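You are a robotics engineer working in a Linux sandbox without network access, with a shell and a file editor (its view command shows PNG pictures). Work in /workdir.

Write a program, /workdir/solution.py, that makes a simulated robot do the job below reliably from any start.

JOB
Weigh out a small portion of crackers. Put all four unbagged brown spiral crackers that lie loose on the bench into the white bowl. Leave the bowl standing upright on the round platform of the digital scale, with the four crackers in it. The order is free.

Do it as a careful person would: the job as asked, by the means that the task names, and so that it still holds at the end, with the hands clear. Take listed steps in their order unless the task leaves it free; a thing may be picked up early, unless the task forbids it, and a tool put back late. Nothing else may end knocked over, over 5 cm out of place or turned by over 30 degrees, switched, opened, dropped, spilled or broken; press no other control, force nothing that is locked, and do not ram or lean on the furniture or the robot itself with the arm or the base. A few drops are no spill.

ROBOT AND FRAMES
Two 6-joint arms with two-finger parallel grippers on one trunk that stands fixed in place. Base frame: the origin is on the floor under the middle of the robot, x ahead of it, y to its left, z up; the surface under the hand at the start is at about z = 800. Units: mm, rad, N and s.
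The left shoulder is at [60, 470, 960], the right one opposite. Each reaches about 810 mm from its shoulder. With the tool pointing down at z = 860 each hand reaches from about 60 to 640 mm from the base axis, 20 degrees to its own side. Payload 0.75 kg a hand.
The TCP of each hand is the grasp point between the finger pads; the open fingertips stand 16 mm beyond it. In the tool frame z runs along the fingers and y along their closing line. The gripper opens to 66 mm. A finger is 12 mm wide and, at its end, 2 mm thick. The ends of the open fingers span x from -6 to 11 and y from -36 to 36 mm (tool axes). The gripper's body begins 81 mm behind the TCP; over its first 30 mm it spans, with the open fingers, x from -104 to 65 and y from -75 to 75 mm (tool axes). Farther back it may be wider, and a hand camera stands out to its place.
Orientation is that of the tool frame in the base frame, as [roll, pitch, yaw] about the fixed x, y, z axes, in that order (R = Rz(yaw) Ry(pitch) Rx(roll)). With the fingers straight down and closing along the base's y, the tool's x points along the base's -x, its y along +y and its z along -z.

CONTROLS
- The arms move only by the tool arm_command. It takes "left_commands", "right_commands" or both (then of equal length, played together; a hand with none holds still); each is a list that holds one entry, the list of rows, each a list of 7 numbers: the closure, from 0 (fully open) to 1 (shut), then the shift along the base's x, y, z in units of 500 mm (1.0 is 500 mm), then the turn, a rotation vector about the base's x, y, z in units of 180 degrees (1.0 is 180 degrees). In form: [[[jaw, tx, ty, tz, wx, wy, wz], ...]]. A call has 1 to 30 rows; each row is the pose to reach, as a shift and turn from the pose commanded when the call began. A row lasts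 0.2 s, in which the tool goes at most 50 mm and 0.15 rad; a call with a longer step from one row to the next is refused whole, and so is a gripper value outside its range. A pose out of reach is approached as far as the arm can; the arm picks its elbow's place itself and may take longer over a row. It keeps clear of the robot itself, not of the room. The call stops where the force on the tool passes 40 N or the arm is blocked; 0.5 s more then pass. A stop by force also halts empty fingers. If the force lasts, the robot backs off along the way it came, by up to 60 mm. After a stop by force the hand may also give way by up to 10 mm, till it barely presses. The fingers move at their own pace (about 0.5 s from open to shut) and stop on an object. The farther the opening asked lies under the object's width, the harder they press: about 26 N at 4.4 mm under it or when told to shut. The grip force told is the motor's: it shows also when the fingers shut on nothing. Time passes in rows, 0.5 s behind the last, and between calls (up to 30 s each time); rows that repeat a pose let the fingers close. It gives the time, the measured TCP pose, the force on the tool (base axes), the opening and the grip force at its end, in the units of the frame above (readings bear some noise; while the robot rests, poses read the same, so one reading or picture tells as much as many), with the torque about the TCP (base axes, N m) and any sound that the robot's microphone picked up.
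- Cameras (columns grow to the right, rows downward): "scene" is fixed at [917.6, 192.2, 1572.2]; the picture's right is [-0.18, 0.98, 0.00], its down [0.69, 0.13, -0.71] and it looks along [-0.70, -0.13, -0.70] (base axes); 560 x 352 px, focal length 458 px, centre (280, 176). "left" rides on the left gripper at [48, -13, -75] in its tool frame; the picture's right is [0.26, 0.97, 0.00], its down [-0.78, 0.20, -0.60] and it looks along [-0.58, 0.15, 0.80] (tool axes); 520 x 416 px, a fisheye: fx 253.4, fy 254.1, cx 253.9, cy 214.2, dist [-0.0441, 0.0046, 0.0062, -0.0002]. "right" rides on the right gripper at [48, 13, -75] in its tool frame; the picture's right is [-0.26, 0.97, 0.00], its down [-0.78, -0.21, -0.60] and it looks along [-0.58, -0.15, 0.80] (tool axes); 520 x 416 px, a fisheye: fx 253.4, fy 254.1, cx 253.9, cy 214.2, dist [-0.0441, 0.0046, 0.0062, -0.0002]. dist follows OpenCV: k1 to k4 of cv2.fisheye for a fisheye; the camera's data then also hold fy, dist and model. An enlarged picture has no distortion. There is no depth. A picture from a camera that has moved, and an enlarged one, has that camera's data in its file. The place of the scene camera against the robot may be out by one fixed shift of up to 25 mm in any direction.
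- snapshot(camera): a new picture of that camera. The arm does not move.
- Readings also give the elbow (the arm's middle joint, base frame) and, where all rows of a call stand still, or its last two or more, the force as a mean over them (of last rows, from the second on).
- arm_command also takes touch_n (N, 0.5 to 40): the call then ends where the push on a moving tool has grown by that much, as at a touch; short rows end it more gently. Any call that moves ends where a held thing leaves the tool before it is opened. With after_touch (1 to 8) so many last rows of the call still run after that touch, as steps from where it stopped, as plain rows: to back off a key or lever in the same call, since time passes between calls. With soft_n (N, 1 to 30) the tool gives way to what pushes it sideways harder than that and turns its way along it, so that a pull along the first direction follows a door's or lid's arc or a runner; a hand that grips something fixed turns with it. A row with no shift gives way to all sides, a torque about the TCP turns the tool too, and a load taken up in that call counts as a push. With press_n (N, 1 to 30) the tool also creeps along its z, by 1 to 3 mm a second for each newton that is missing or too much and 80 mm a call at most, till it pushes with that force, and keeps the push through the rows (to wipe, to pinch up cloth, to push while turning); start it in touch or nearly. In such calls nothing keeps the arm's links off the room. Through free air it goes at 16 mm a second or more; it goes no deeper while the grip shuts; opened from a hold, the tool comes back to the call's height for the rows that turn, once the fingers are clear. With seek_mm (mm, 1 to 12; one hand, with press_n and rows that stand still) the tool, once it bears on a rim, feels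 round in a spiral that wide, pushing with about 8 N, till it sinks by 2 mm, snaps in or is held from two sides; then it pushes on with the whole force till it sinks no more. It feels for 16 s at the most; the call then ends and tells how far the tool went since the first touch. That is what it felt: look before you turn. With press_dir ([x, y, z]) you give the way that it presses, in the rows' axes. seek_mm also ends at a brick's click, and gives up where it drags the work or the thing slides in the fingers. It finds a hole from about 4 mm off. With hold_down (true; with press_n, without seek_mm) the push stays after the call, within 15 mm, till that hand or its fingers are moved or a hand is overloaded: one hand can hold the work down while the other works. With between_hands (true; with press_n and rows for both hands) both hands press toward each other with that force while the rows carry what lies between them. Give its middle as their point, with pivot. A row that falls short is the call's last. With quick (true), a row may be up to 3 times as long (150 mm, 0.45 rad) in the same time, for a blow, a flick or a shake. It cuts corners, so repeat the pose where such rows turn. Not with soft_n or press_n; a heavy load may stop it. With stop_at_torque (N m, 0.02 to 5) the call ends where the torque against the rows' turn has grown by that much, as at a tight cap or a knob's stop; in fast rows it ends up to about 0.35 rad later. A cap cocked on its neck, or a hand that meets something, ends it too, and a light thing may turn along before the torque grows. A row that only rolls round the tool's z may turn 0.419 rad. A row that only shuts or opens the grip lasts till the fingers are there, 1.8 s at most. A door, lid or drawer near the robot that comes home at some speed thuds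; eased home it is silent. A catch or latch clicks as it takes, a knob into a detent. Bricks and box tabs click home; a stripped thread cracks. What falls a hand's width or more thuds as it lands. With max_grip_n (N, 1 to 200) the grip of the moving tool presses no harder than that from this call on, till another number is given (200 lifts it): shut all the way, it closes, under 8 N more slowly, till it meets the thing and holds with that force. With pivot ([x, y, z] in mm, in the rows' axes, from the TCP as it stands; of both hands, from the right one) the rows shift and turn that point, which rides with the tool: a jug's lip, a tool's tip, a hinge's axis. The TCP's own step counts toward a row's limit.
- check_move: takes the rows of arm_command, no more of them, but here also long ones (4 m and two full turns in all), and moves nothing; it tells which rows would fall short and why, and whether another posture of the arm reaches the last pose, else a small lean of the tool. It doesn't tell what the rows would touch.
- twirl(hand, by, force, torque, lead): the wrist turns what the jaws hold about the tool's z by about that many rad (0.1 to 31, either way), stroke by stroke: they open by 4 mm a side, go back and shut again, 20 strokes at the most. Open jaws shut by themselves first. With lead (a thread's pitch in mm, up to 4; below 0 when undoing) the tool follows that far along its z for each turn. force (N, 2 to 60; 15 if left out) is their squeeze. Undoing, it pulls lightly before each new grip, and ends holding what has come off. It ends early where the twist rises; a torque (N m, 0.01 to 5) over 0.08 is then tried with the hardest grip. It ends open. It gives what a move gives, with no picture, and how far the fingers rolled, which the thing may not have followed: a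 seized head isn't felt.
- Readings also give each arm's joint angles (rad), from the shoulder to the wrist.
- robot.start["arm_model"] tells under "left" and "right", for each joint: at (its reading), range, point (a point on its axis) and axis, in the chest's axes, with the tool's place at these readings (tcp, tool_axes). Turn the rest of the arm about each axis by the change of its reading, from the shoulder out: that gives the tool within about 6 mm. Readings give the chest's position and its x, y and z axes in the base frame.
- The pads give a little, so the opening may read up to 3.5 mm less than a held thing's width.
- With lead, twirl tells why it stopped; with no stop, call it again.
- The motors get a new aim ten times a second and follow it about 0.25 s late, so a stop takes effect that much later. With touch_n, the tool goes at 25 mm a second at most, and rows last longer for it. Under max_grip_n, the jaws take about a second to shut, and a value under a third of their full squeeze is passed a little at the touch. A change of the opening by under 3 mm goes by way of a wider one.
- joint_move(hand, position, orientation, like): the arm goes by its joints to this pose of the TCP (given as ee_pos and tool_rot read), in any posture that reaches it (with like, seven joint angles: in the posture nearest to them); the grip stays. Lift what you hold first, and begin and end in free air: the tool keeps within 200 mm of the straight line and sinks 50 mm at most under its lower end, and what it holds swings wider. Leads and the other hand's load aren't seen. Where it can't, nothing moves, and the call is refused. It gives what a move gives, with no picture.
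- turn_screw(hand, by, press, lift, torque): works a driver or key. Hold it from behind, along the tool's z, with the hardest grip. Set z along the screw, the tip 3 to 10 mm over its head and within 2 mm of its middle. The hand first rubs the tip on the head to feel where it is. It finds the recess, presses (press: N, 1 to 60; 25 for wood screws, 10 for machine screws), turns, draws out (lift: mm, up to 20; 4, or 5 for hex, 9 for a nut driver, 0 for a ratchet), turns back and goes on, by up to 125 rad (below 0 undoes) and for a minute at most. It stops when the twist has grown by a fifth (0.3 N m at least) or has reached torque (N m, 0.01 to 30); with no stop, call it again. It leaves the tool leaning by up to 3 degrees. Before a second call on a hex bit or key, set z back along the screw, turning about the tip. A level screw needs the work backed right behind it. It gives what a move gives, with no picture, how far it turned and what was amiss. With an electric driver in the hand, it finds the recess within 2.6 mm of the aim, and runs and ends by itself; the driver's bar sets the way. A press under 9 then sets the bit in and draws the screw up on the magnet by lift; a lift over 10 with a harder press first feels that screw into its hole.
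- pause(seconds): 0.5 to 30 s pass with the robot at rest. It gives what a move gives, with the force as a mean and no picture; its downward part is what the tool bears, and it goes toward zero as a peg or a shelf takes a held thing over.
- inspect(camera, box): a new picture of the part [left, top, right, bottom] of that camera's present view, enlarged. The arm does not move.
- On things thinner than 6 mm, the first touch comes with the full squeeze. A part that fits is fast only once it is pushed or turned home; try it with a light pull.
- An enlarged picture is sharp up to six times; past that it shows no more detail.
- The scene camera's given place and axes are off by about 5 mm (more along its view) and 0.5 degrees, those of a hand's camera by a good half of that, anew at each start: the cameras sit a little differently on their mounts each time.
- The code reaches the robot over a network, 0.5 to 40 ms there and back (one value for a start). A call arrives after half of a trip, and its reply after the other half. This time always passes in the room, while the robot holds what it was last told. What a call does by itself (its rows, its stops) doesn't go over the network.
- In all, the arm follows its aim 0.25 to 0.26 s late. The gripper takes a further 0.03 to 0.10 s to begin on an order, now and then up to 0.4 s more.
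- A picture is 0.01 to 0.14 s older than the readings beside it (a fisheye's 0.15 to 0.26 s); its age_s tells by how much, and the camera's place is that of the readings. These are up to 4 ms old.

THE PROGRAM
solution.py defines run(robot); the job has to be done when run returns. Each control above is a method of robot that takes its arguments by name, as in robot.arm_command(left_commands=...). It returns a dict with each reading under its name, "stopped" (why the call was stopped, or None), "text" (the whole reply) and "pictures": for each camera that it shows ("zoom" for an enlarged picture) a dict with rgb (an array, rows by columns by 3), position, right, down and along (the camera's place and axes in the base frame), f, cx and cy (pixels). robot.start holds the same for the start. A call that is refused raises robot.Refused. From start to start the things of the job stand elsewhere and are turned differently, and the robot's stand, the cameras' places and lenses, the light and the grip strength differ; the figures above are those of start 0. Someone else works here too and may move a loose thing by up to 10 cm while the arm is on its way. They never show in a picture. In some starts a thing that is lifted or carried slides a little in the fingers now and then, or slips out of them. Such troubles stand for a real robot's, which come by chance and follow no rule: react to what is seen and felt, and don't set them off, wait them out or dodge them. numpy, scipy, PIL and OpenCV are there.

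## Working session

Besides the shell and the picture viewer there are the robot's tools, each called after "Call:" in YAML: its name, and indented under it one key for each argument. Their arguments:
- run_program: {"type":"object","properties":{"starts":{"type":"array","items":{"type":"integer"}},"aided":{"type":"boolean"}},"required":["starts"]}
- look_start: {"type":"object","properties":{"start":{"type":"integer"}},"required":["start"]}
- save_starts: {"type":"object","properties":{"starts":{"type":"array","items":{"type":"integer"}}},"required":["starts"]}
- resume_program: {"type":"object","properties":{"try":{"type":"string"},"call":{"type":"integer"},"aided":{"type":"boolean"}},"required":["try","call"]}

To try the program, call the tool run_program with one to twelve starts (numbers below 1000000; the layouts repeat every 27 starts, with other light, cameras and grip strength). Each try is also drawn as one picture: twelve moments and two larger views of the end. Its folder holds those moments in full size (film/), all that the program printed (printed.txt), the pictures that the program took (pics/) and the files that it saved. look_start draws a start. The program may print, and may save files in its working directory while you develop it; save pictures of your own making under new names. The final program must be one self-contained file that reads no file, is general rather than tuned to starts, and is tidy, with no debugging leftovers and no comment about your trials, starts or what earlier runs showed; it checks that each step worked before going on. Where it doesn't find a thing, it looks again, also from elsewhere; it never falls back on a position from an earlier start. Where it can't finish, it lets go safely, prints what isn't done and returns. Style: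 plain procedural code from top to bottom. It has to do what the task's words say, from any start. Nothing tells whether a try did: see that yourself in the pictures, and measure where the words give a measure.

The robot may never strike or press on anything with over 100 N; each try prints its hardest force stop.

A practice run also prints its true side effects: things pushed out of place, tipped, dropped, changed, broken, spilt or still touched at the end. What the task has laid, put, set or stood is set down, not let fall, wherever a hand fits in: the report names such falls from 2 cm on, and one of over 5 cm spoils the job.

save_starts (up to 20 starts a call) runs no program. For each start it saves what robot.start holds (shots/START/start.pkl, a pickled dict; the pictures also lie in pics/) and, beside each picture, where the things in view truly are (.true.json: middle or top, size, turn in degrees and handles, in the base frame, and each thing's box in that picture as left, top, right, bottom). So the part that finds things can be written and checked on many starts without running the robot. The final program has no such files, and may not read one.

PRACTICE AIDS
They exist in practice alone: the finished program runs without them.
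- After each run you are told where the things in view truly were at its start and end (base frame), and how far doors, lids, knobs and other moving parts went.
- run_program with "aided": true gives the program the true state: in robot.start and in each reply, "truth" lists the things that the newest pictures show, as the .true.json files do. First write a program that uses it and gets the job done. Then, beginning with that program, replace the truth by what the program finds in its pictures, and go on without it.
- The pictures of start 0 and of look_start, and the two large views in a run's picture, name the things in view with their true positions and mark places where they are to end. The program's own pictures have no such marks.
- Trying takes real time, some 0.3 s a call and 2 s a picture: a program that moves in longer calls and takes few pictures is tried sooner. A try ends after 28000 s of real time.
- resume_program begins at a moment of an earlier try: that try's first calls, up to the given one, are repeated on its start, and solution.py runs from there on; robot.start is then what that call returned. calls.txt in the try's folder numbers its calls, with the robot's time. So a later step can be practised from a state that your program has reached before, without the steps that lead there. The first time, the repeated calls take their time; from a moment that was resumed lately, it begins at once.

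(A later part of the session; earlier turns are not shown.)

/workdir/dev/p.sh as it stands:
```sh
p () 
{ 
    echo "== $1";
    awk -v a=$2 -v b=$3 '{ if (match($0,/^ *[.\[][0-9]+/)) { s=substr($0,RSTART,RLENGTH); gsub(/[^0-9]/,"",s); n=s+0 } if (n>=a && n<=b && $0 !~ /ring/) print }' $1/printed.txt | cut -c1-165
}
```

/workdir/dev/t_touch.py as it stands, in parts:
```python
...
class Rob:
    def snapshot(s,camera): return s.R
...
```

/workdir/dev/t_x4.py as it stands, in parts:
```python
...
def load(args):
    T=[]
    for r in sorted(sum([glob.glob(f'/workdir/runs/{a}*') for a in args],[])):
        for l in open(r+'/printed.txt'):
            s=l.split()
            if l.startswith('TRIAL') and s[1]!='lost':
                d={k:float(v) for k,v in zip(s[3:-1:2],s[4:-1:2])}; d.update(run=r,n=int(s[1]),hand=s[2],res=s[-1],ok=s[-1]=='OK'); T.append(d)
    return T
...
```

```bash
cd /workdir/dev; python3 rep.py 031
```

```text
031_start101 205 37r:39.2/5 72r:35.1/3 106r:45.1/2 138l:1.9/32 187l:38.5/5
      bowl off [ 7. -2. 33.] 0 slides 0 touch ['3.9', '2.8', '2.6', '-1.8', '1.7']
     203 Done: the bowl stands on the scale with the four crackers in it.
031_start102 262 65r:35.1/4 100r:39.2/4 161r:40.3/4 193l:1.9/33 241l:41.1/3
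      bowl off [ 7. -5. 33.] 0 slides 2 touch ['0.6', '1.6', '2.6', '1.6', '2.4', '0.2', '2.3']
     260 Done: the bowl stands on the scale with the four crackers in it.
031_start103 290 92r:35.2/4 128r:39.6/2 164r:40.0/3 197l:2.2/27 272l:40.6/2
      bowl off [ 0.  3. 33.] 0 slides 3 touch ['-0.3', '2.2', '3.4', '3.8', '3.1', '-0.5', '2.8', '2.1']
     288 Done: the bowl stands on the scale with the four crackers in it.
031_start104 235 37r:39.7/3 73r:34.9/4 133r:41.0/4 166l:1.9/34 214l:35.8/4
      bowl off [ 2. -4. 33.] 0 slides 1 touch ['1.', '0.5', '0.2', '0.6', '-0.3', '2.7']
     233 Done: the bowl stands on the scale with the four crackers in it.
031_start105 590 64r:37.2/2 99r:40.5/3 135r:35.1/3 169l:1.8/33 216l:36.0/5
      bowl off [ 6. -4. 33.] 0 slides 33 touch ['-0.9', '1.1', '1.7', '0.7', '1.6', '1.2']
     241 Setback: the cracker isn't under the hand
     252 Setback: the cracker isn't under the hand
     263 Setback: the cracker isn't under the hand
     274 Setback: the cracker isn't under the hand
     285 Setback: the cracker isn't under the hand
     296 Setback: the cracker isn't under the hand
     307 Setback: the cracker isn't under the hand
     318 Setback: the cracker isn't under the hand
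     329 Setback: the cracker isn't under the hand
     340 Setback: the cracker isn't under the hand
     351 Setback: the cracker isn't under the hand
     362 Setback: the cracker isn't under the hand
     373 Setback: the cracker isn't under the hand
     384 Setback: the cracker isn't under the hand
     395 Setback: the cracker isn't under the hand
     406 Setback: the cracker isn't under the hand
     417 Setback: the cracker isn't under the hand
     428 Setback: the cracker isn't under the hand
     439 Setback: the cracker isn't under the hand
     450 Setback: the cracker isn't under the hand
     461 Setback: the cracker isn't under the hand
     472 Setback: the cracker isn't under the hand
     483 Setback: the cracker isn't under the hand
     494 Setback: the cracker isn't under the hand
     505 Setback: the cracker isn't under the hand
     516 Setback: the cracker isn't under the hand
     527 Setback: the cracker isn't under the hand
     538 Setback: the cracker isn't under the hand
     549 Setback: the cracker isn't under the hand
     560 Setback: the cracker isn't under the hand
     571 Setback: the cracker isn't under the hand
     582 Setback: the cracker isn't under the hand
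     589 Not done: only 3 of the 4 crackers are known to be in the bowl.
031_start106 356 36r:47.6/5 72r:39.4/4 105r:35.4/3 142l:40.8/4 172l:2.0/33 214l:38.8/4 246l:1.7/32 291r:40.8/3 323l:2.0/33
      bowl off [ 3. -7. 33.] 0 slides 0 touch ['1.2', '1.5', '1.9', '1.3', '4.3', '2.2', '0.8', '0.7', '-1.4']
     80 Setback: stopped in row 5 (right hand): the held thing left the tool; the commanded pose is now the measured o
     354 Done: the bowl stands on the scale with the four crackers in it.
031_start107 233 37r:35.0/3 76r:39.1/4 134r:46.0/4 165l:1.9/33 213l:38.4/3
      bowl off [ 8.  3. 33.] 0 slides 1 touch ['2.3', '1.1', '1.7', '1.3', '0.3', '2.1']
     144 Setback: stopped in row 5 (right hand): the held thing left the tool; the commanded pose is now the measured o
     231 Done: the bowl stands on the scale with the four crackers in it.
031_start108 264 62r:34.6/4 99r:38.4/5 137r:40.6/4 169l:3.8/32 214l:0.0/19 239l:41.0/6
      bowl off [ 0. -1. 33.] 0 slides 1 touch ['1.7', '1.', '2.2', '0.4', '-0.4', '1.7', '1.2']
     214 Setback: the cracker isn't held across its width
     262 Done: the bowl stands on the scale with the four crackers in it.
031_start109 257 39r:34.6/4 81r:39.0/4 119r:44.7/5 150r:45.0/3 182l:1.8/29 236l:39.0/4
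      bowl off [ 8. -7. 33.] 0 slides 0 touch ['1.4', '-0.4', '1.4', '1.8', '-0.8', '0.7']
     122 Setback: stopped in row 3 (right hand): the held thing left the tool; the commanded pose is now the measured o
     255 Done: the bowl stands on the scale with the four crackers in it.
031_start110 244 40r:35.2/5 108r:38.6/5 147r:36.5/2 179l:2.1/33 225l:40.6/2
      bowl off [ 7. -6. 33.] 0 slides 1 touch ['0.6', '0.2', '1.', '1.5', '-0.5', '1.9']
     242 Done: the bowl stands on the scale with the four crackers in it.
```

```bash
cd /workdir/runs; grep -h "TRUTH\|Setback\|things bowl\|confirm\|lay_in\|fetch_c\|slide\|watch\|take_bowl\|brown\|survey" 031_start105/printed.txt | cut -c1-210 | sed -n '11,75p'
```

```text
   things bowl [344.4  -7.1 800. ] plat [433.5 169.3 836. ] loose [ 324.7 -206.6  802.5] [ 380.2 -120.2  802.5] [ 251.  -155.7  802.5] [251.7 370.4 802.5] [1472, 1613]
   things bowl [344.4  -7.1 800. ] plat [433.5 169.3 836. ] loose [ 251.1 -156.2  802.5] [ 324.7 -206.6  802.5] [ 380.2 -120.2  802.5] [251.7 370.4 802.5] [1639]
[18 t=17.3] fetch_cracker right [ 380.2 -120.2  802.5]
   things bowl [343.6  -7.6 800. ] plat [433.5 169.3 836. ] loose [ 324.3 -207.2  802.5] [ 379.6 -121.   802.5] [ 251.1 -156.2  802.5] [251.7 370.4 802.5] [1508, 1629]
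   slide [ 383.9 -119.5  821. ] [-0.   0.  18.9] 3.8 [  1.5 -35.    0. ]
[20 t=24.6] slide_cracker right [ 379.6 -121.   802.5] [ 383.9 -119.5  821.    -0.     0.     0.3] [  1.5 -35.    0. ]
   watch True [343.6  -7.6 800. ]
      TRUTH [('spiral', [382, -156, 802], 0)]
   things bowl [343.6  -7.6 800. ] plat [433.5 169.3 836. ] loose [ 325.  -207.1  802.5] [ 380.8 -157.6  802.5] [ 251.1 -156.2  802.5] [251.7 370.4 802.5] [1502, 1637]
[43 t=54.0] fetch_cracker right [ 380.8 -157.6  802.5]
   things bowl [343.6  -7.6 800. ] plat [433.5 169.3 836. ] loose [ 324.5 -207.   802.5] [ 380.1 -158.1  802.5] [ 251.1 -156.2  802.5] [251.7 370.4 802.5] [1492, 1617]
   watch True [343.6  -7.6 800. ]
[69 t=83.9] lay_in_bowl right
      TRUTH [('spiral', [373, -154, 823], 0)]
   watch True [343.6  -7.6 800. ]
      TRUTH [('spiral', [359, -89, 888], 1)]
      TRUTH [('spiral', [333, -10, 806], 0)]
   things bowl [343.1  -3.2 800. ] plat [433.5 169.3 836. ] loose [ 324.5 -207.   802.5] [ 251.1 -156.2  802.5] [251.7 370.4 802.5] []
   brown 1512
[80 t=97.6] fetch_cracker right [ 251.1 -156.2  802.5]
   things bowl [344.3  -5.7 800. ] plat [433.5 169.3 836. ] loose [ 250.5 -155.7  802.5] [ 325.5 -206.7  802.5] [251.7 370.4 802.5] [1726, 1518]
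   watch False [344.3  -5.7 800. ]
[103 t=126.5] lay_in_bowl right
      TRUTH [('spiral', [249, -159, 823], 0)]
   watch False [344.3  -5.7 800. ]
      TRUTH [('spiral', [299, -73, 883], 2)]
      TRUTH [('spiral', [349, -11, 810], 8)]
   things bowl [344.2  -4.5 800. ] plat [433.5 169.3 836. ] loose [ 325.5 -206.7  802.5] [251.7 370.4 802.5] []
   brown 2544
[116 t=142.1] fetch_cracker right [ 325.5 -206.7  802.5]
   things bowl [344.2  -4.5 800. ] plat [433.5 169.3 836. ] loose [ 324.5 -206.2  802.5] [251.7 370.4 802.5] [1505]
   watch True [344.2  -4.5 800. ]
[141 t=171.0] lay_in_bowl right
      TRUTH [('spiral', [321, -207, 823], 1)]
   watch True [344.2  -4.5 800. ]
      TRUTH [('spiral', [343, -87, 885], 4)]
      TRUTH [('spiral', [335, -7, 816], 3)]
   things bowl [342.7  -3.8 800. ] plat [433.5 169.3 836. ] loose [251.7 370.4 802.5] []
   brown 2560
   things bowl [346.2  -1.8 800. ] plat [434.1 168.1 836. ] loose [251.7 370.4 802.5] []
[157 t=193.8] take_bowl left [434.1 168.1 836. ]
   things bowl [343.3  -3.1 800. ] plat [434.1 168.1 836. ] loose [251.7 370.4 802.5] []
   brown 2396
      TRUTH [('spiral', [332, -4, 807], 0), ('weighi', [342, 3, 829], 0), ('spiral', [337, -3, 816], 3), ('spiral', [350, -6, 810], 8)]
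   confirm True [342.3   5.8 800. ]
      TRUTH [('spiral', [445, 153, 842], 0), ('weighi', [437, 165, 864], 0), ('spiral', [380, -81, 804], 173), ('spiral', [404, -79, 806], 173)]
   things bowl [440.5 162.7 836. ] plat [434.1 168.1 836. ] loose [251.7 370.4 802.5] []
   brown 1372
[196 t=247.4] fetch_cracker left [251.7 370.4 802.5]
   things bowl [440.5 162.7 836. ] plat [434.1 168.1 836. ] loose [254.4 370.9 802.5] [1626]
   watch True [440.5 162.7 836. ]
[220 t=278.4] lay_in_bowl left
      TRUTH [('spiral', [245, 363, 820], 1)]
   watch True [440.5 162.7 836. ]
      TRUTH [('spiral', [399, 233, 911], 2)]
      TRUTH [('spiral', [442, 161, 847], 3)]
   things bowl [440.7 162.8 836. ] plat [434.1 168.1 836. ] loose []
   brown 2028
   things bowl [435.  166.7 836. ] plat [434.1 168.1 836. ] loose [397.7 -76.2 802.5] [2695]
[235 t=300.8] fetch_cracker left [397.7 -76.2 802.5]
   things bowl [440.7 162.8 836. ] plat [434.1 168.1 836. ] loose [394.6 -81.4 802.5] [2604]
   slide [394.5 -81.2 823.4] [-14.7  -8.9 -58.8] 6.3 [-46.7  76.9   0. ]
[237 t=305.8] slide_cracker left [394.6 -81.4 802.5] [394.5 -81.2 823.4  -0.3  -0.2  -1. ] [-46.7  76.9   0. ]
   watch True [440.7 162.8 836. ]
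Setback: the cracker isn't under the hand
```

View /workdir/runs/031_start105/film.png

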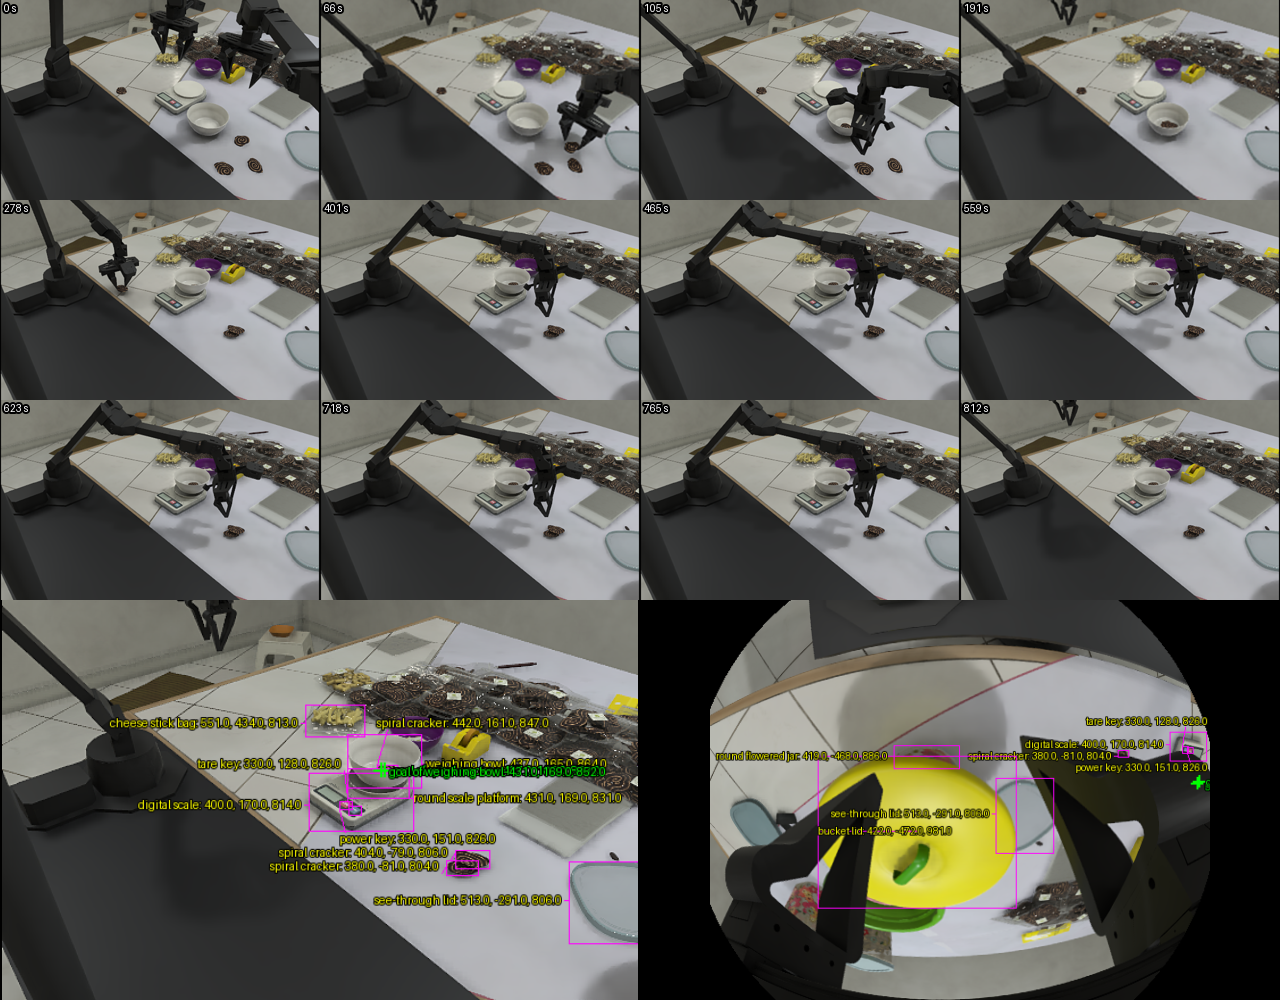

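```bash
cd /workdir/runs; . ../dev/p.sh; p 031_start105 164 194 | cut -c1-170 | grep -v "ring\|look "; p 031_start106 169 200 | cut -c1-190 | grep -v "ring\|look "; grep -h "TRUTH\|take_bowl\|fetch_cr" 031_start106/printed.txt | tail -18 | cut -c1-220; ls 031_start105 031_start105/film
```

```text
== 031_start105
    .164 l true [322.2  62.4 864.4] [-10.8  -3.9  19.8] lag [-0.6  2.   6.2] [-0.3 -0.9  0.5] F [ 1.9 -2.4  5.9] gap 30.0 0.1
    .165 l true [322.4  59.6 850.6] [-11.   -3.7  19.6] lag [-0.1  2.6  6.2] [-0.6 -0.8  0.6] F [ 3.1 -3.9  5.2] gap 30.0 0.1
    .166 l true [321.6  59.4 849.7] [-11.   -3.7  19.4] lag [-0.9  2.4  5.3] [-0.5 -0.7  0.4] F [ 2.1 -1.9  5.3] gap 20.1 0.0
    .167 l true [321.4  59.6 849.4] [-11.   -3.6  19.3] lag [-1.1  2.6  5. ] [-0.5 -0.7  0.3] F [ 0.6 -0.   4.4] gap 12.9 0.1
    .168 l true [321.3  60.  849.3] [-10.8  -3.7  19.3] lag [-1.2  3.   4.9] [-0.4 -0.8  0.3] F [ 0.9 -0.2  4.6] gap 6.0 0.0
    .169 l true [321.   59.7 849.4] [-11.   -3.6  19. ] lag [-1.5  2.7  5. ] [-0.5 -0.7  0.1] F [-2.   3.6  4.2] gap 1.8 33.1
      TRUTH [('spiral', [332, -4, 807], 0), ('weighi', [342, 3, 829], 0), ('spiral', [337, -3, 816], 3), ('spiral', [350, -6, 810], 8)]
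   confirm True [342.3   5.8 800. ]
[170 t=212.1] set_down left [404.5 218.  885.4  -0.2  -0.1   0.5] 905.38
    .171 l true [318.5  63.3 883.9] [-8.9 -2.3 19.2] lag [ -4.    6.2 -16.4] [1.6 0.7 0.2] F [ 0.8  0.6 -8.8] gap 1.8 32.7
    .172 l true [320.6  59.  905.1] [-10.8  -3.4  19.2] lag [ -4.3   5.4 -16.9] [1.8 0.8 0.4] F [-3.2  2.3 -9.8] gap 1.8 33.1
    .173 l true [409.7 214.1 915.8] [-11.2  -5.7  27.9] lag [-2.3  0.7 -6.5] [ 0.4  0.9 -0.1] F [12.  -9.2 -0.9] gap 1.8 32.4
[173 t=218.0] touch_down left [404.5 218.  885.4  -0.2  -0.1   0.5]
    .174 l true [405.7 219.3 905.5] [-10.6  -5.8  28.3] lag [-1.2  1.9 -1.4] [0.2 0.4 0. ] F [11.2 -4.7  2. ] gap 1.8 32.5
    .175 l true [405.4 217.8 901.8] [-10.9  -6.4  28.2] lag [-0.3  1.8  7. ] [-0.5 -0.8  0.1] F [ 3.3 -1.2  6.4] gap 1.8 32.5
    .176 l true [405.1 217.9 899.8] [-10.8  -6.4  28.3] lag [-0.6  1.8  6.5] [-0.4 -0.7  0.1] F [ 3.5 -0.9  6. ] gap 1.8 33.3
    .177 l true [405.  217.9 898. ] [-10.9  -6.3  28.3] lag [-0.7  1.9  6.2] [-0.4 -0.6  0.1] F [ 3.  -2.   6.3] gap 1.8 33.4
    .178 l true [405.  217.8 896.1] [-10.9  -6.3  28.3] lag [-0.7  1.8  5.8] [-0.4 -0.6  0.2] F [ 3.  -1.3  6.4] gap 1.8 33.9
    .179 l true [404.8 217.8 895.3] [-10.9  -6.3  28.3] lag [-0.9  1.8  6.5] [-0.4 -0.6  0.2] F [ 3.  -1.7  6.2] gap 1.8 33.1
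    .180 l true [404.7 217.7 893.6] [-10.9  -6.3  28.3] lag [-1.   1.7  6.3] [-0.4 -0.6  0.2] F [ 3.1 -1.7  6.3] gap 1.8 33.1
    .181 l true [404.  218.3 891. ] [-10.8  -6.2  28.3] lag [-1.7  2.2  5.2] [-0.3 -0.6  0.1] F [ 3.2 -2.8  5.9] gap 1.8 33.0
    .182 l true [404.  218.4 890.7] [-10.8  -6.2  28.3] lag [-1.7  2.3  6.4] [-0.3 -0.6  0.1] F [ 3.2 -2.5  5.5] gap 1.8 33.4
    .183 l true [404.4 218.  889.5] [-10.9  -6.3  28.2] lag [-1.3  2.   6.7] [-0.5 -0.6  0.1] F [ 2.8 -1.8  6.4] gap 1.8 32.9
    .184 l true [404.6 217.8 889. ] [-11.   -6.5  28.3] lag [-1.1  1.8  7.7] [-0.5 -0.8  0.2] F [ 2.9 -2.4  6.6] gap 1.8 32.8
    .185 l true [404.9 217.4 888.1] [-11.1  -6.5  28.3] lag [-0.8  1.4  8.3] [-0.6 -0.9  0.2] F [ 1.9 -0.9  7.8] gap 1.8 32.4
    .186 l true [405.2 217.2 887.4] [-11.2  -6.7  28.3] lag [-0.5  1.2  9.1] [-0.7 -1.   0.2] F [ 2.6 -1.9  9.4] gap 1.8 33.6
    .187 l true [405.3 217.1 887.3] [-11.2  -6.7  28.3] lag [-0.4  1.1 10.5] [-0.7 -1.   0.2] F [ 0.3 -0.1  9.6] gap 1.8 32.6
    .188 l true [406.4 216.5 887. ] [-11.5  -6.9  28.4] lag [ 0.7  0.5 11.7] [-1.  -1.3  0.3] F [ 2.2 -0.3 12.2] gap 1.8 33.1
   touch [ 1.9 -1.5  1.6] [-1.2 -1.6  0.2]
    .189 l true [406.5 216.4 886.9] [-11.6  -7.   28.4] lag [ 0.8  0.4 11.6] [-1.1 -1.3  0.3] F [ 2.2 -0.2 11.8] gap 1.8 32.8
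    .190 l true [406.4 216.2 886.8] [-11.6  -7.   28.4] lag [-0.4  0.9  4.8] [-0.6 -0.6  0.3] F [ 6.2 -2.8  6.9] gap 1.8 33.2
    .191 l true [406.3 216.2 886.9] [-11.5  -7.   28.5] lag [-1.   1.2  1.6] [-0.4 -0.2  0.5] F [0.5 0.7 0.8] gap 1.8 32.6
[191 t=238.5] let_go left 22
    .192 l true [405.5 216.3 886.2] [-11.3  -6.9  28.3] lag [-1.8  1.3  0.9] [-0.1 -0.2  0.2] F [ 6.1 -3.3  1.4] gap 23.7 0.1
    .193 l true [389.5 238.  973.5] [-10.8  -5.8  28.3] lag [ -4.2   1.7 -10.1] [ 0.6  1.3 -0.1] F [-2.1  0.1 -9.3] gap 23.7 0.0
    .194 l true [390.1 238.6 975. ] [-10.8  -5.9  28.6] lag [-3.6  2.3 -8.6] [0.5 1.1 0.2] F [ 0.1 -0.8 -8.3] gap 65.4 0.1
[194 t=243.6] check_bowl left
== 031_start106
    .169 l true [255.5  -5.8 850. ] [-11.1  -1.7   9.5] lag [1.4 7.6 2. ] [0.1 0.1 0.2] F [-4.3 10.4  2.6] gap 19.7 0.0
    .170 l true [255.9  -6.1 850.2] [-11.   -1.8   9.6] lag [1.8 7.3 2.2] [ 0.1 -0.1  0.3] F [-6.3 15.8  0.7] gap 12.6 0.0
    .171 l true [256.2  -6.1 849.6] [-11.   -1.9   9.6] lag [2.1 7.3 1.6] [ 0.2 -0.2  0.3] F [-5.3 14.4  1.2] gap 7.1 0.1
    .172 l true [256.3  -6.6 849.9] [-11.2  -1.7   9.7] lag [2.2 6.8 1.9] [-0.   0.1  0.4] F [-3.4  8.9  3.4] gap 2.0 33.2
      TRUTH [('weighi', [256, -71, 829], 2), ('spiral', [261, -66, 813], 2), ('spiral', [252, -71, 807], 2), ('spiral', [261, -77, 818], 6)]
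   confirm True [265.9 -67.3 800. ]
[173 t=224.5] set_down left [409.9 177.5 885.9  -0.2  -0.1   0.4] 905.91
    .174 l true [254.8  -5.9 884.3] [-9.2 -0.9  9.6] lag [  0.9   7.6 -19.8] [2.1 0.7 0.3] F [-0.6  1.5 -9.4] gap 1.7 32.9
    .175 l true [255.9  -8.8 907.4] [-11.1  -1.5   9.5] lag [  0.5   5.2 -18.4] [2.2 0.9 0.1] F [ 1.7 -5.  -6.3] gap 1.7 33.0
    .176 l true [410.2 176.  913.1] [-11.1  -5.   24. ] lag [ 0.5  1.4 -9.3] [ 0.7  1.  -0.1] F [10.7 -9.5 -2.7] gap 1.7 32.8
[176 t=231.4] touch_down left [409.9 177.5 885.9  -0.2  -0.1   0.4]
    .177 l true [410.4 176.3 911.2] [-11.3  -5.3  24.2] lag [1.  0.2 1. ] [-0.2  0.1  0. ] F [ 1.7 -1.9  0.4] gap 1.7 33.1
    .178 l true [410.4 179.2 899.9] [-10.9  -5.   24. ] lag [1.6 2.  7.1] [-0.7 -0.5 -0.1] F [ 1.4 -1.1  5.4] gap 1.7 32.7
    .179 l true [410.5 179.3 898. ] [-10.8  -4.7  24. ] lag [1.7 2.1 6.7] [-0.5 -0.3 -0. ] F [-1.1  0.   4.9] gap 1.7 33.0
    .180 l true [410.6 179.3 897.4] [-10.8  -4.8  24. ] lag [1.8 2.1 7.6] [-0.5 -0.3 -0. ] F [ 2.4 -2.3  6. ] gap 1.7 33.2
    .181 l true [410.9 179.  895.8] [-10.8  -4.8  24. ] lag [2.1 1.8 7.5] [-0.5 -0.3 -0. ] F [ 2.  -2.1  5.8] gap 1.7 32.8
    .182 l true [411.  179.2 894.6] [-10.7  -4.7  24. ] lag [2.2 2.  7.8] [-0.4 -0.3 -0. ] F [ 1.9 -1.7  5.7] gap 1.7 33.2
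    .183 l true [411.  179.2 893.7] [-10.8  -4.8  24. ] lag [2.2 2.  8.4] [-0.5 -0.3 -0. ] F [ 2.3 -2.6  5.8] gap 1.7 32.8
    .184 l true [411.5 179.  892.7] [-10.9  -5.   24.1] lag [2.7 1.8 8.9] [-0.7 -0.5  0. ] F [ 3.  -2.1  7.1] gap 1.7 33.4
    .185 l true [411.5 179.  892.2] [-10.9  -5.   24. ] lag [2.7 1.7 9.9] [-0.7 -0.5 -0.1] F [ 2.4 -2.5  7.3] gap 1.7 33.2
    .186 l true [412.1 178.7 891.6] [-11.1  -5.   24.1] lag [ 3.3  1.4 10.8] [-0.8 -0.6  0. ] F [ 2.5 -2.8  8.2] gap 1.7 32.8
    .187 l true [412.2 179.  890.2] [-11.1  -5.2  24.2] lag [ 3.4  1.7 10.9] [-0.9 -0.8  0.2] F [ 4.  -2.8  9.4] gap 1.7 32.7
   touch [2.4 1.5 4.3] [-0.7 -0.8  0.1]
    .188 l true [412.4 179.5 889.9] [-11.2  -5.1  24.2] lag [ 3.6  2.2 10.6] [-0.9 -0.7  0.2] F [ 3.5 -2.1  8.9] gap 1.7 32.7
    .189 l true [412.7 180.  889.8] [-11.   -5.3  24.5] lag [3.2 3.2 5.4] [-0.4 -0.3  0.5] F [ 4.5 -1.5  6.2] gap 1.7 32.9
    .190 l true [412.9 179.8 889.9] [-11.   -5.3  24.6] lag [3.  3.4 2.5] [-0.1 -0.1  0.5] F [ 6.4 -2.6  4.4] gap 1.7 33.1
    .191 l true [412.7 179.6 889.9] [-11.   -5.3  24.6] lag [2.6 3.3 0.7] [-0.   0.1  0.6] F [ 6.  -2.2  2.8] gap 1.7 32.9
[191 t=249.1] let_go left 22
    .192 l true [411.4 178.4 889.7] [-11.   -5.3  24.3] lag [1.3 2.1 0.5] [0.  0.1 0.3] F [ 6.8 -4.   2. ] gap 23.8 0.0
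    .193 l true [401.2 199.4 974.9] [-10.1  -3.8  24.2] lag [ -1.1   2.1 -12.4] [ 1.   1.7 -0.1] F [-2.6  0.7 -9.4] gap 23.8 0.1
    .194 l true [401.5 199.1 976.2] [-10.2  -4.1  24.2] lag [ -0.8   1.8 -11.1] [ 0.8  1.3 -0.1] F [ 4.7 -4.4 -4.1] gap 65.6 0.1
[194 t=254.3] check_bowl left
    .195 l true [ 441.4  143.5 1033.7] [-6.7  1.3 14.6] lag [2.3 3.9 1.5] [-0.3  0.   0.3] F [-20.   15.9 -10.5] gap 65.6 0.1
      TRUTH [('weighi', [431, 117, 864], 0), ('spiral', [418, 116, 846], 10), ('spiral', [429, 98, 842], 0), ('spiral', [252, -223, 803], 180)]
   things bowl [434.6 119.5 836. ] plat [434.2 121.1 836. ] loose [338.8   1.8 802.5] []
   brown 2320
   option [338.8   1.8 802.5] [434.6 119.5 836. ] 3.9 left
   option [338.8   1.8 802.5] [434.6 119.5 836. ] 3.9 left
[196 t=255.9] fetch_cracker left [338.8   1.8 802.5]
    .197 l true [341.1   0.9 959.2] [-0.8  1.2 -2. ] lag [3.  1.3 0.1] [-0.2  0.5  0.1] F [-14.8  26.8  -7.3] gap 65.6 0.1
   things bowl [434.6 119.5 836. ] plat [434.2 121.1 836. ] loose [340.7   2.1 802.5] [1597]
   cracker (array([340.7,   2.1, 802.5]), 1597)
   grasp [345.9   0.2 816.1] [  1.7   2.3 -36.1] 2.0 49
[198 t=259.2] pick_cracker left [340.7   2.1 802.5] [345.9   0.2 816.    0.    0.   -0.6] 49.03
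    .199 l true [349.9   1.9 896.6] [  2.    3.  -36.1] lag [0.1 3.8 0.9] [ 0.2  0.9 -0.1] F [-16.6  25.4  -3.7] gap 65.6 0.0
   watch False [434.6 119.5 836. ]
      TRUTH [('spiral', [268, -80, 817], 7)]
[160 t=208.0] take_bowl left [434.2 121.1 836. ]
      TRUTH [('weighi', [256, -71, 829], 2), ('spiral', [261, -66, 813], 2), ('spiral', [252, -71, 807], 2), ('spiral', [261, -77, 818], 6)]
      TRUTH [('weighi', [431, 117, 864], 0), ('spiral', [418, 116, 846], 10), ('spiral', [429, 98, 842], 0), ('spiral', [252, -223, 803], 180)]
[196 t=255.9] fetch_cracker left [338.8   1.8 802.5]
      TRUTH [('spiral', [341, 0, 824], 0)]
      TRUTH [('spiral', [378, 57, 915], 2)]
      TRUTH [('spiral', [432, 119, 850], 11), ('spiral', [418, 116, 846], 7)]
[234 t=304.3] take_bowl left [332.1 -40.  800. ]
      TRUTH [('spiral', [431, 122, 850], 10), ('weighi', [428, 122, 864], 0), ('spiral', [415, 122, 846], 7), ('spiral', [425, 104, 842], 0)]
      TRUTH [('spiral', [329, -52, 814], 10), ('weighi', [325, -52, 828], 0), ('spiral', [312, -50, 810], 7), ('spiral', [320, -70, 807], 0)]
[270 t=355.9] fetch_cracker right [ 252.5 -223.4  802.5]
      TRUTH [('spiral', [253, -224, 825], 179)]
      TRUTH [('spiral', [311, -126, 879], 179)]
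      TRUTH [('spiral', [330, -52, 813], 14), ('spiral', [312, -49, 811], 10), ('spiral', [335, -50, 818], 166)]
[311 t=419.8] take_bowl left [434.9 119.7 836. ]
      TRUTH [('spiral', [330, -48, 813], 14), ('weighi', [323, -48, 828], 0), ('spiral', [310, -44, 811], 11), ('spiral', [318, -65, 807], 0), ('spiral', [336, -46, 817], 166)]
      TRUTH [('spiral', [442, 114, 848], 14), ('weighi', [433, 112, 864], 0), ('spiral', [421, 114, 847], 11), ('spiral', [430, 95, 842], 0), ('spiral', [449, 116, 852], 166)]
031_start105:
calls.txt
film
film.png
log.pkl
pics
printed.txt
solution.py

031_start105/film:
00_0s.png
01_66s.png
02_105s.png
03_191s.png
04_278s.png
05_401s.png
06_465s.png
07_559s.png
08_623s.png
09_718s.png
10_765s.png
11_812s.png
```

```bash
cd /workdir/dev; sed -n 168,175p ../runs/031_start105/calls.txt | cut -c1-150; cat > mkreplay.py <<'E'
import sys,pickle
run,a,b=sys.argv[1],int(sys.argv[2]),int(sys.argv[3])
L=pickle.load(open(f'/workdir/runs/{run}/log.pkl','rb'))
C=[(k,x) for k,x,R in L[a:b+1]]
open('/workdir/solution.py','w').write(f'''
CALLS={C!r}
def show(robot, n):
    r=robot.snapshot(camera="left")
    print(n,[(x['name'][:6],[int(v) for v in x['centre']],x['tilt']) for x in r['truth'] if x['name'] in ('spiral cracker','weighing bowl')])
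def run(robot):
    show(robot,{a-1})
    for i,(k,a) in enumerate(CALLS):
        r=getattr(robot,k)(**a); print(r['time_s'] if 'time_s' in r else '', r.get('left_ee_pos'), r.get('left_finger_gap'), [l for l in r['text'].split('\\n') if 'heard' in l or 'sound' in l])
        show(robot,{a}+i)
''')
E
python3 mkreplay.py 031_start105 172 174; python3 - <<'E'
import pickle
for r,cs in(('031_start105',(171,172,173)),('031_start106',(174,175,176))):
    L=pickle.load(open(f'/workdir/runs/{r}/log.pkl','rb'))
    for c in cs: print(len(L[c][1]['left_commands'][0]), [l for l in L[c][2]['text'].split('\n') if not l.startswith(('right','chest','left_j','left_el'))])
E
```

```text
168 210.8 s arm_command
169 212.1 s arm_command
170 212.1 s snapshot
171 214.0 s arm_command
172 215.3 s arm_command
173 218.0 s arm_command
174 219.5 s arm_command
175 220.8 s arm_command
7 ['time_s: 214.0', 'left_ee_pos: [319.6, 69.2, 881.9]', 'left_tool_rot: [-3.007, -0.019, -2.838]', 'left_wrist_force: [0.8, 0.6, -8.8]', 'left_ft_torque: [-0.29, -0.2, 0.04]', 'left_finger_gap: 1.8', 'left_finger_force: 32.7', "left joints allow a turn about the tool's z of: [4.189, -1.745]"]
4 ['time_s: 215.3', 'left_ee_pos: [321.8, 64.9, 902.9]', 'left_tool_rot: [-2.97, -0.009, -2.838]', 'left_wrist_force: [-3.2, 2.3, -9.8]', 'left_ft_torque: [-0.26, -0.31, 0.04]', 'left_finger_gap: 1.8', 'left_finger_force: 33.1', "left joints allow a turn about the tool's z of: [4.189, -1.745]"]
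11 ['time_s: 218.0', 'left_ee_pos: [407.7, 219.2, 913.6]', 'left_tool_rot: [-2.946, -0.012, -2.691]', 'left_wrist_force: [12.0, -9.2, -0.9]', 'left_ft_torque: [0.2, 0.15, -0.05]', 'left_finger_gap: 1.8', 'left_finger_force: 32.4', "left joints allow a turn about the tool's z of: [4.014, -2.094]"]
7 ['time_s: 226.5', 'left_ee_pos: [252.5, -3.1, 880.0]', 'left_tool_rot: [-3.005, 0.009, -3.045]', 'left_wrist_force: [-0.6, 1.5, -9.4]', 'left_ft_torque: [-0.33, -0.06, 0.02]', 'left_finger_gap: 1.7', 'left_finger_force: 32.9', "left joints allow a turn about the tool's z of: [4.189, -1.745]"]
4 ['time_s: 227.8', 'left_ee_pos: [253.6, -6.2, 903.0]', 'left_tool_rot: [-2.971, 0.017, -3.046]', 'left_wrist_force: [1.7, -5.0, -6.3]', 'left_ft_torque: [0.39, 0.0, -0.01]', 'left_finger_gap: 1.7', 'left_finger_force: 33.0', "left joints allow a turn about the tool's z of: [4.189, -1.745]"]
15 ['time_s: 231.4', 'left_ee_pos: [407.5, 176.3, 910.6]', 'left_tool_rot: [-2.941, 0.014, -2.794]', 'left_wrist_force: [10.7, -9.5, -2.7]', 'left_ft_torque: [0.08, -0.1, 0.0]', 'left_finger_gap: 1.7', 'left_finger_force: 32.8', "left joints allow a turn about the tool's z of: [4.014, -2.094]"]
```

Call:
resume_program:
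  try: "031_start105"
  call: 171
  aided: true

```text
start 105: the program ran to its end; ended at 220 s after 7 calls; force stops 0; side effects: weighing bowl is still touched; picture: runs/032_start105/film.png
truly, at the start (base frame, mm): spiral cracker middle [382.0, -118.0, 802.0], turned 178.0 degrees; weighing bowl middle [343.0, -3.0, 828.0], turned 3.0 degrees; spiral cracker middle [324.0, -206.0, 803.0], turned -117.0 degrees; spiral cracker middle [248.0, -153.0, 803.0], turned 108.0 degrees; spiral cracker middle [248.0, 373.0, 803.0], turned 65.0 degrees; round scale platform middle [430.0, 170.0, 831.0], turned -90.0 degrees; tare key middle [330.0, 128.0, 826.0], slid to -0.0 (shut 0.0, open 2.0); power key middle [330.0, 151.0, 826.0], slid to -0.0 (shut 0.0, open 2.0); digital scale middle [400.0, 170.0, 814.0], turned -90.0 degrees; see-through lid middle [513.0, -291.0, 806.0], turned -42.0 degrees; cracker crumb middle [595.0, -226.0, 803.0], turned -90.0 degrees; zip bag bundle middle [647.0, -109.0, 806.0], turned -91.0 degrees; bucket lid middle [422.0, -472.0, 981.0], turned -90.0 degrees; zip bag middle [663.0, -111.0, 813.0]; zip bag middle [669.0, -112.0, 813.0]; zip bag middle [672.0, -106.0, 812.0]
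truly, at the end (base frame, mm): spiral cracker middle [443.0, 158.0, 858.0], turned -175.0 degrees; weighing bowl middle [435.0, 169.0, 880.0], turned 14.0 degrees; spiral cracker middle [380.0, -81.0, 804.0], turned 158.0 degrees; spiral cracker middle [404.0, -79.0, 806.0], turned -51.0 degrees; spiral cracker middle [248.0, 373.0, 803.0], turned 65.0 degrees; round scale platform middle [430.0, 170.0, 831.0], turned -90.0 degrees; digital scale middle [400.0, 170.0, 814.0], turned -90.0 degrees; power key middle [330.0, 151.0, 826.0], slid to -0.0 (shut 0.0, open 2.0); tare key middle [330.0, 128.0, 826.0], slid to -0.0 (shut 0.0, open 2.0); bucket lid middle [422.0, -472.0, 981.0], turned -90.0 degrees; label bowl middle [622.0, 243.0, 822.0], turned -90.0 degrees; round flowered jar middle [419.0, -468.0, 886.0], turned 110.0 degrees; cheese stick bag middle [551.0, 434.0, 813.0], turned 132.0 degrees; tape dispenser middle [673.0, 144.0, 822.0], turned -86.0 degrees; tape roll middle [688.0, 145.0, 833.0], turned to 0.0 degrees (shut 0.0, open 360.0); cracker bag middle [719.0, 351.0, 821.0], turned -96.0 degrees
truly, parts that move: tare key slides from 0 (shut) to 2 (open) mm: -0 at the start, -0 to -0 on the way, -0 at the end; power key slides from 0 (shut) to 2 (open) mm: -0 at the start, -0 to -0 on the way, -0 at the end; tape roll turns from 0 (shut) to 360 (open) degrees: 0 at the start, 0 to 0 on the way, 0 at the end
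171 [('spiral', [356, -17, 842], 22), ('weighi', [340, 8, 856], 5), ('spiral', [366, -54, 890], 17), ('spiral', [374, -44, 883], 17), ('spiral', [248, 373, 803], 0)]
215.3 [321.7, 65.2, 902.7] 1.8 []
172 [('spiral', [348, -9, 856], 3), ('weighi', [343, 3, 879], 3), ('spiral', [380, -81, 804], 173), ('spiral', [404, -79, 806], 173), ('spiral', [248, 373, 803], 0)]
218.0 [407.5, 219.3, 913.8] 1.8 []
173 [('spiral', [446, 152, 868], 2), ('weighi', [439, 163, 891], 2), ('spiral', [380, -81, 804], 173), ('spiral', [404, -79, 806], 173), ('spiral', [248, 373, 803], 0)]
219.6 [403.6, 224.6, 903.5] 1.8 []
174 [('spiral', [443, 158, 858], 2), ('weighi', [435, 169, 880], 2), ('spiral', [380, -81, 804], 173), ('spiral', [404, -79, 806], 173), ('spiral', [248, 373, 803], 0)]
```

```bash
cd /workdir/dev; python3 mkreplay.py 031_start105 169 174; grep -o "'max_grip_n': [0-9]*" ../solution.py; sed -i "s/'max_grip_n': 200/'max_grip_n': 7/; s/r.get('left_finger_gap'),/r.get('left_finger_gap'), r.get('left_finger_force'),/" ../solution.py
```

```text
'max_grip_n': 200
```

Call:
resume_program:
  try: "031_start105"
  call: 168
  aided: true

```text
start 105: the program ran to its end; ended at 221 s after 13 calls; force stops 0; side effects: none; picture: runs/033_start105/film.png
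truly, at the start (base frame, mm): spiral cracker middle [382.0, -118.0, 802.0], turned 178.0 degrees; weighing bowl middle [343.0, -3.0, 828.0], turned 3.0 degrees; spiral cracker middle [324.0, -206.0, 803.0], turned -117.0 degrees; spiral cracker middle [248.0, -153.0, 803.0], turned 108.0 degrees; spiral cracker middle [248.0, 373.0, 803.0], turned 65.0 degrees; round scale platform middle [430.0, 170.0, 831.0], turned -90.0 degrees; tare key middle [330.0, 128.0, 826.0], slid to -0.0 (shut 0.0, open 2.0); power key middle [330.0, 151.0, 826.0], slid to -0.0 (shut 0.0, open 2.0); digital scale middle [400.0, 170.0, 814.0], turned -90.0 degrees; see-through lid middle [513.0, -291.0, 806.0], turned -42.0 degrees; cracker crumb middle [595.0, -226.0, 803.0], turned -90.0 degrees; zip bag bundle middle [647.0, -109.0, 806.0], turned -91.0 degrees; bucket lid middle [422.0, -472.0, 981.0], turned -90.0 degrees; zip bag middle [663.0, -111.0, 813.0]; zip bag middle [669.0, -112.0, 813.0]; zip bag middle [672.0, -106.0, 812.0]
truly, at the end (base frame, mm): weighing bowl middle [335.0, 10.0, 828.0], turned 4.0 degrees; spiral cracker middle [347.0, 1.0, 815.0], turned -174.0 degrees; spiral cracker middle [343.0, 1.0, 810.0], turned 133.0 degrees; spiral cracker middle [248.0, 373.0, 803.0], turned 65.0 degrees; round scale platform middle [430.0, 170.0, 831.0], turned -90.0 degrees; digital scale middle [400.0, 170.0, 814.0], turned -90.0 degrees; power key middle [330.0, 151.0, 826.0], slid to -0.0 (shut 0.0, open 2.0); tare key middle [330.0, 128.0, 826.0], slid to -0.0 (shut 0.0, open 2.0); bucket lid middle [422.0, -472.0, 981.0], turned -90.0 degrees; label bowl middle [622.0, 243.0, 822.0], turned -90.0 degrees; snack label middle [626.0, 241.0, 810.0], turned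 -112.0 degrees; round flowered jar middle [419.0, -468.0, 886.0], turned 110.0 degrees; cheese stick bag middle [551.0, 434.0, 813.0], turned 132.0 degrees; tape dispenser middle [673.0, 144.0, 822.0], turned -86.0 degrees; tape roll middle [688.0, 145.0, 833.0], turned to 0.0 degrees (shut 0.0, open 360.0); cracker bag middle [719.0, 351.0, 821.0], turned -96.0 degrees
truly, parts that move: tare key slides from 0 (shut) to 2 (open) mm: -0 at the start, -0 to -0 on the way, -0 at the end; power key slides from 0 (shut) to 2 (open) mm: -0 at the start, -0 to -0 on the way, -0 at the end; tape roll turns from 0 (shut) to 360 (open) degrees: 0 at the start, 0 to 0 on the way, 0 at the end
168 [('spiral', [332, -4, 806], 0), ('weighi', [341, 3, 828], 0), ('spiral', [335, -2, 816], 3), ('spiral', [348, -6, 810], 8), ('spiral', [248, 373, 803], 0)]
212.4 [321.9, 65.6, 847.0] 2.4 7.6 []
169 [('spiral', [332, -4, 806], 0), ('weighi', [342, 3, 829], 0), ('spiral', [336, -3, 816], 3), ('spiral', [350, -6, 810], 8), ('spiral', [248, 373, 803], 0)]
 None None None []
170 [('spiral', [332, -4, 806], 0), ('weighi', [342, 3, 829], 0), ('spiral', [336, -3, 816], 3), ('spiral', [350, -6, 810], 8), ('spiral', [248, 373, 803], 0)]
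215.3 [319.4, 68.5, 885.0] 0.0 9.4 []
171 [('spiral', [325, 2, 806], 0), ('weighi', [335, 10, 828], 0), ('spiral', [347, 1, 815], 8), ('spiral', [343, 1, 810], 8), ('spiral', [248, 373, 803], 0)]
216.6 [319.4, 68.0, 892.5] 0.0 10.2 []
172 [('spiral', [325, 2, 806], 0), ('weighi', [335, 10, 828], 0), ('spiral', [347, 1, 815], 8), ('spiral', [343, 1, 810], 8), ('spiral', [248, 373, 803], 0)]
219.3 [405.3, 221.7, 902.8] 0.0 10.3 []
173 [('spiral', [325, 2, 806], 0), ('weighi', [335, 10, 828], 0), ('spiral', [347, 1, 815], 8), ('spiral', [343, 1, 810], 8), ('spiral', [248, 373, 803], 0)]
220.8 [401.2, 226.9, 892.0] 0.0 10.0 []
174 [('spiral', [325, 2, 806], 0), ('weighi', [335, 10, 828], 0), ('spiral', [347, 1, 815], 8), ('spiral', [343, 1, 810], 8), ('spiral', [248, 373, 803], 0)]
```

```bash
cd /workdir/dev; python3 mkreplay.py 031_start105 169 173; sed -i "s/'max_grip_n': 200/'max_grip_n': 15/; s/r.get('left_finger_gap'),/r.get('left_finger_gap'), r.get('left_finger_force'), r.get('stopped'),/" ../solution.py
```

```text
(no output)
```

Call:
resume_program:
  try: "031_start105"
  call: 168
  aided: true

```text
start 105: the program ran to its end; ended at 218 s after 11 calls; force stops 0; side effects: weighing bowl is still touched; picture: runs/034_start105/film.png
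truly, at the start (base frame, mm): spiral cracker middle [382.0, -118.0, 802.0], turned 178.0 degrees; weighing bowl middle [343.0, -3.0, 828.0], turned 3.0 degrees; spiral cracker middle [324.0, -206.0, 803.0], turned -117.0 degrees; spiral cracker middle [248.0, -153.0, 803.0], turned 108.0 degrees; spiral cracker middle [248.0, 373.0, 803.0], turned 65.0 degrees; round scale platform middle [430.0, 170.0, 831.0], turned -90.0 degrees; tare key middle [330.0, 128.0, 826.0], slid to -0.0 (shut 0.0, open 2.0); power key middle [330.0, 151.0, 826.0], slid to -0.0 (shut 0.0, open 2.0); digital scale middle [400.0, 170.0, 814.0], turned -90.0 degrees; see-through lid middle [513.0, -291.0, 806.0], turned -42.0 degrees; cracker crumb middle [595.0, -226.0, 803.0], turned -90.0 degrees; zip bag bundle middle [647.0, -109.0, 806.0], turned -91.0 degrees; bucket lid middle [422.0, -472.0, 981.0], turned -90.0 degrees; zip bag middle [663.0, -111.0, 813.0]; zip bag middle [669.0, -112.0, 813.0]; zip bag middle [672.0, -106.0, 812.0]
truly, at the end (base frame, mm): spiral cracker middle [430.0, 155.0, 871.0], turned -109.0 degrees; weighing bowl middle [438.0, 164.0, 893.0], turned 14.0 degrees; spiral cracker middle [433.0, 157.0, 880.0], turned -127.0 degrees; spiral cracker middle [447.0, 157.0, 874.0], turned 144.0 degrees; spiral cracker middle [248.0, 373.0, 803.0], turned 65.0 degrees; round scale platform middle [430.0, 170.0, 831.0], turned -90.0 degrees; digital scale middle [400.0, 170.0, 814.0], turned -90.0 degrees; power key middle [330.0, 151.0, 826.0], slid to -0.0 (shut 0.0, open 2.0); tare key middle [330.0, 128.0, 826.0], slid to -0.0 (shut 0.0, open 2.0); bucket lid middle [422.0, -472.0, 981.0], turned -90.0 degrees; label bowl middle [622.0, 243.0, 822.0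], turned -90.0 degrees; round flowered jar middle [419.0, -468.0, 886.0], turned 110.0 degrees; tape dispenser middle [673.0, 144.0, 822.0], turned -86.0 degrees; cheese stick bag middle [551.0, 434.0, 813.0], turned 132.0 degrees; tape roll middle [688.0, 145.0, 833.0], turned to 0.0 degrees (shut 0.0, open 360.0); cracker bag middle [719.0, 351.0, 821.0], turned -96.0 degrees
truly, parts that move: tare key slides from 0 (shut) to 2 (open) mm: -0 at the start, -0 to -0 on the way, -0 at the end; power key slides from 0 (shut) to 2 (open) mm: -0 at the start, -0 to -0 on the way, -0 at the end; tape roll turns from 0 (shut) to 360 (open) degrees: 0 at the start, 0 to 0 on the way, 0 at the end
168 [('spiral', [332, -4, 806], 0), ('weighi', [341, 3, 828], 0), ('spiral', [335, -2, 816], 3), ('spiral', [348, -6, 810], 8), ('spiral', [248, 373, 803], 0)]
212.4 [321.9, 65.6, 847.1] 2.1 16.7 None []
169 [('spiral', [332, -4, 807], 0), ('weighi', [342, 3, 829], 0), ('spiral', [336, -3, 816], 3), ('spiral', [350, -6, 810], 8), ('spiral', [248, 373, 803], 0)]
 None None None None []
170 [('spiral', [332, -4, 807], 0), ('weighi', [342, 3, 829], 0), ('spiral', [336, -3, 816], 3), ('spiral', [350, -6, 810], 8), ('spiral', [248, 373, 803], 0)]
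214.3 [319.0, 69.6, 881.4] 2.1 16.2 None []
171 [('spiral', [329, 3, 836], 5), ('weighi', [339, 9, 858], 5), ('spiral', [333, 4, 845], 5), ('spiral', [346, 1, 838], 9), ('spiral', [248, 373, 803], 0)]
215.6 [322.3, 64.6, 904.6] 2.1 16.2 None []
172 [('spiral', [333, -3, 861], 3), ('weighi', [343, 3, 884], 3), ('spiral', [337, -2, 871], 3), ('spiral', [350, -5, 865], 8), ('spiral', [248, 373, 803], 0)]
218.3 [407.0, 219.3, 913.6] 2.1 16.3 None []
173 [('spiral', [430, 155, 871], 2), ('weighi', [438, 164, 893], 2), ('spiral', [433, 157, 880], 3), ('spiral', [447, 157, 874], 8), ('spiral', [248, 373, 803], 0)]
```

```bash
cd /workdir/dev; cat > t_jerk.py <<'E'
import sys,pickle,numpy as np,glob,re
for r in sorted(sum([glob.glob(f'/workdir/runs/{a}*') for a in sys.argv[1:]],[])):
    try: L=pickle.load(open(r+'/log.pkl','rb'))
    except Exception: continue
    txt=open(r+'/printed.txt').read(); out=[]
    for m in re.finditer(r'\[(\d+) t=\S+ set_down',txt):
        n=int(m[1]); S=[i for i,x in enumerate(L) if x[0]=='snapshot']
        try: a=max(i for i in S if i<=n); b=min(i for i in S if i>n)
        except ValueError: continue
        def rel(i):
            T=L[i][2].get('truth') or []; B=[t for t in T if t['name']=='weighing bowl']
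            return {tuple(t['size'][:2]):np.array(t['centre'])-B[0]['centre'] for t in T if t['name']=='spiral cracker'} if B else {}
        A,B=rel(a),rel(b)
        d=[np.linalg.norm(A[k]-B[k]) for k in A if k in B and np.linalg.norm(A[k])<60]
        g=[x[2] for x in L[:n+1] if x[0]=='arm_command'][-1]
        if d: out.append(f"{max(d):.0f}mm@{max(g['left_finger_force'],g['right_finger_force']):.0f}N")
    if out: print(r.split('/')[-1],*out,'slips',txt.count('left the tool'),end=' | ')
E
python3 t_jerk.py 01 02 030 031; python3 mkreplay.py 031_start106 172 176; sed -i "s/'max_grip_n': 200/'max_grip_n': 15/; s/r.get('left_finger_gap'),/r.get('left_finger_gap'), r.get('left_finger_force'), r.get('stopped'),/" ../solution.py
```

```text
010_start0 33mm@26N 1mm@26N slips 0 | 010_start1 1mm@33N slips 0 | 010_start2 3mm@33N slips 0 | 010_start3 1mm@33N slips 0 | 011_start0 2mm@9N slips 1 | 011_start2 2mm@9N slips 1 | 011_start4 1mm@33N 0mm@6N 1mm@33N slips 0 | 011_start5 1mm@33N slips 0 | 011_start6 2mm@24N 2mm@24N 12mm@6N slips 0 | 011_start7 0mm@4N 0mm@4N 2mm@12N slips 0 | 019_start14 4mm@33N slips 0 | 019_start19 4mm@20N slips 0 | 019_start22 2mm@33N slips 0 | 019_start26 2mm@23N slips 0 | 019_start3 1mm@33N 2mm@34N 4mm@33N slips 1 | 019_start5 3mm@33N slips 0 | 019_start6 3mm@24N slips 0 | 019_start7 1mm@33N slips 0 | 021_start0 3mm@26N slips 3 | 021_start1 2mm@33N slips 0 | 021_start10 1mm@33N slips 0 | 021_start11 3mm@25N slips 0 | 021_start12 4mm@33N slips 0 | 021_start13 0mm@33N slips 0 | 021_start2 2mm@33N slips 0 | 021_start4 2mm@33N slips 1 | 021_start8 1mm@27N slips 0 | 021_start9 1mm@26N slips 0 | 028_start0 3mm@26N slips 0 | 029_start15 2mm@29N slips 0 | 029_start16 3mm@27N slips 0 | 029_start17 2mm@32N slips 0 | 029_start18 17mm@25N slips 0 | 029_start20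 2mm@32N slips 0 | 029_start21 2mm@22N slips 0 | 029_start23 2mm@23N slips 0 | 029_start24 3mm@30N slips 5 | 029_start25 4mm@33N slips 0 | 029_start4 1mm@33N slips 1 | 030_start10 4mm@33N slips 0 | 030_start22 1mm@33N slips 0 | 031_start101 1mm@32N slips 0 | 031_start102 1mm@33N slips 0 | 031_start103 2mm@27N slips 0 | 031_start104 1mm@34N slips 0 | 031_start105 250mm@33N slips 0 | 031_start106 385mm@33N 2mm@32N 4mm@33N slips 1 | 031_start107 2mm@33N slips 1 | 031_start108 1mm@32N slips 0 | 031_start109 2mm@29N slips 1 | 031_start110 2mm@33N slips 0 | 
```

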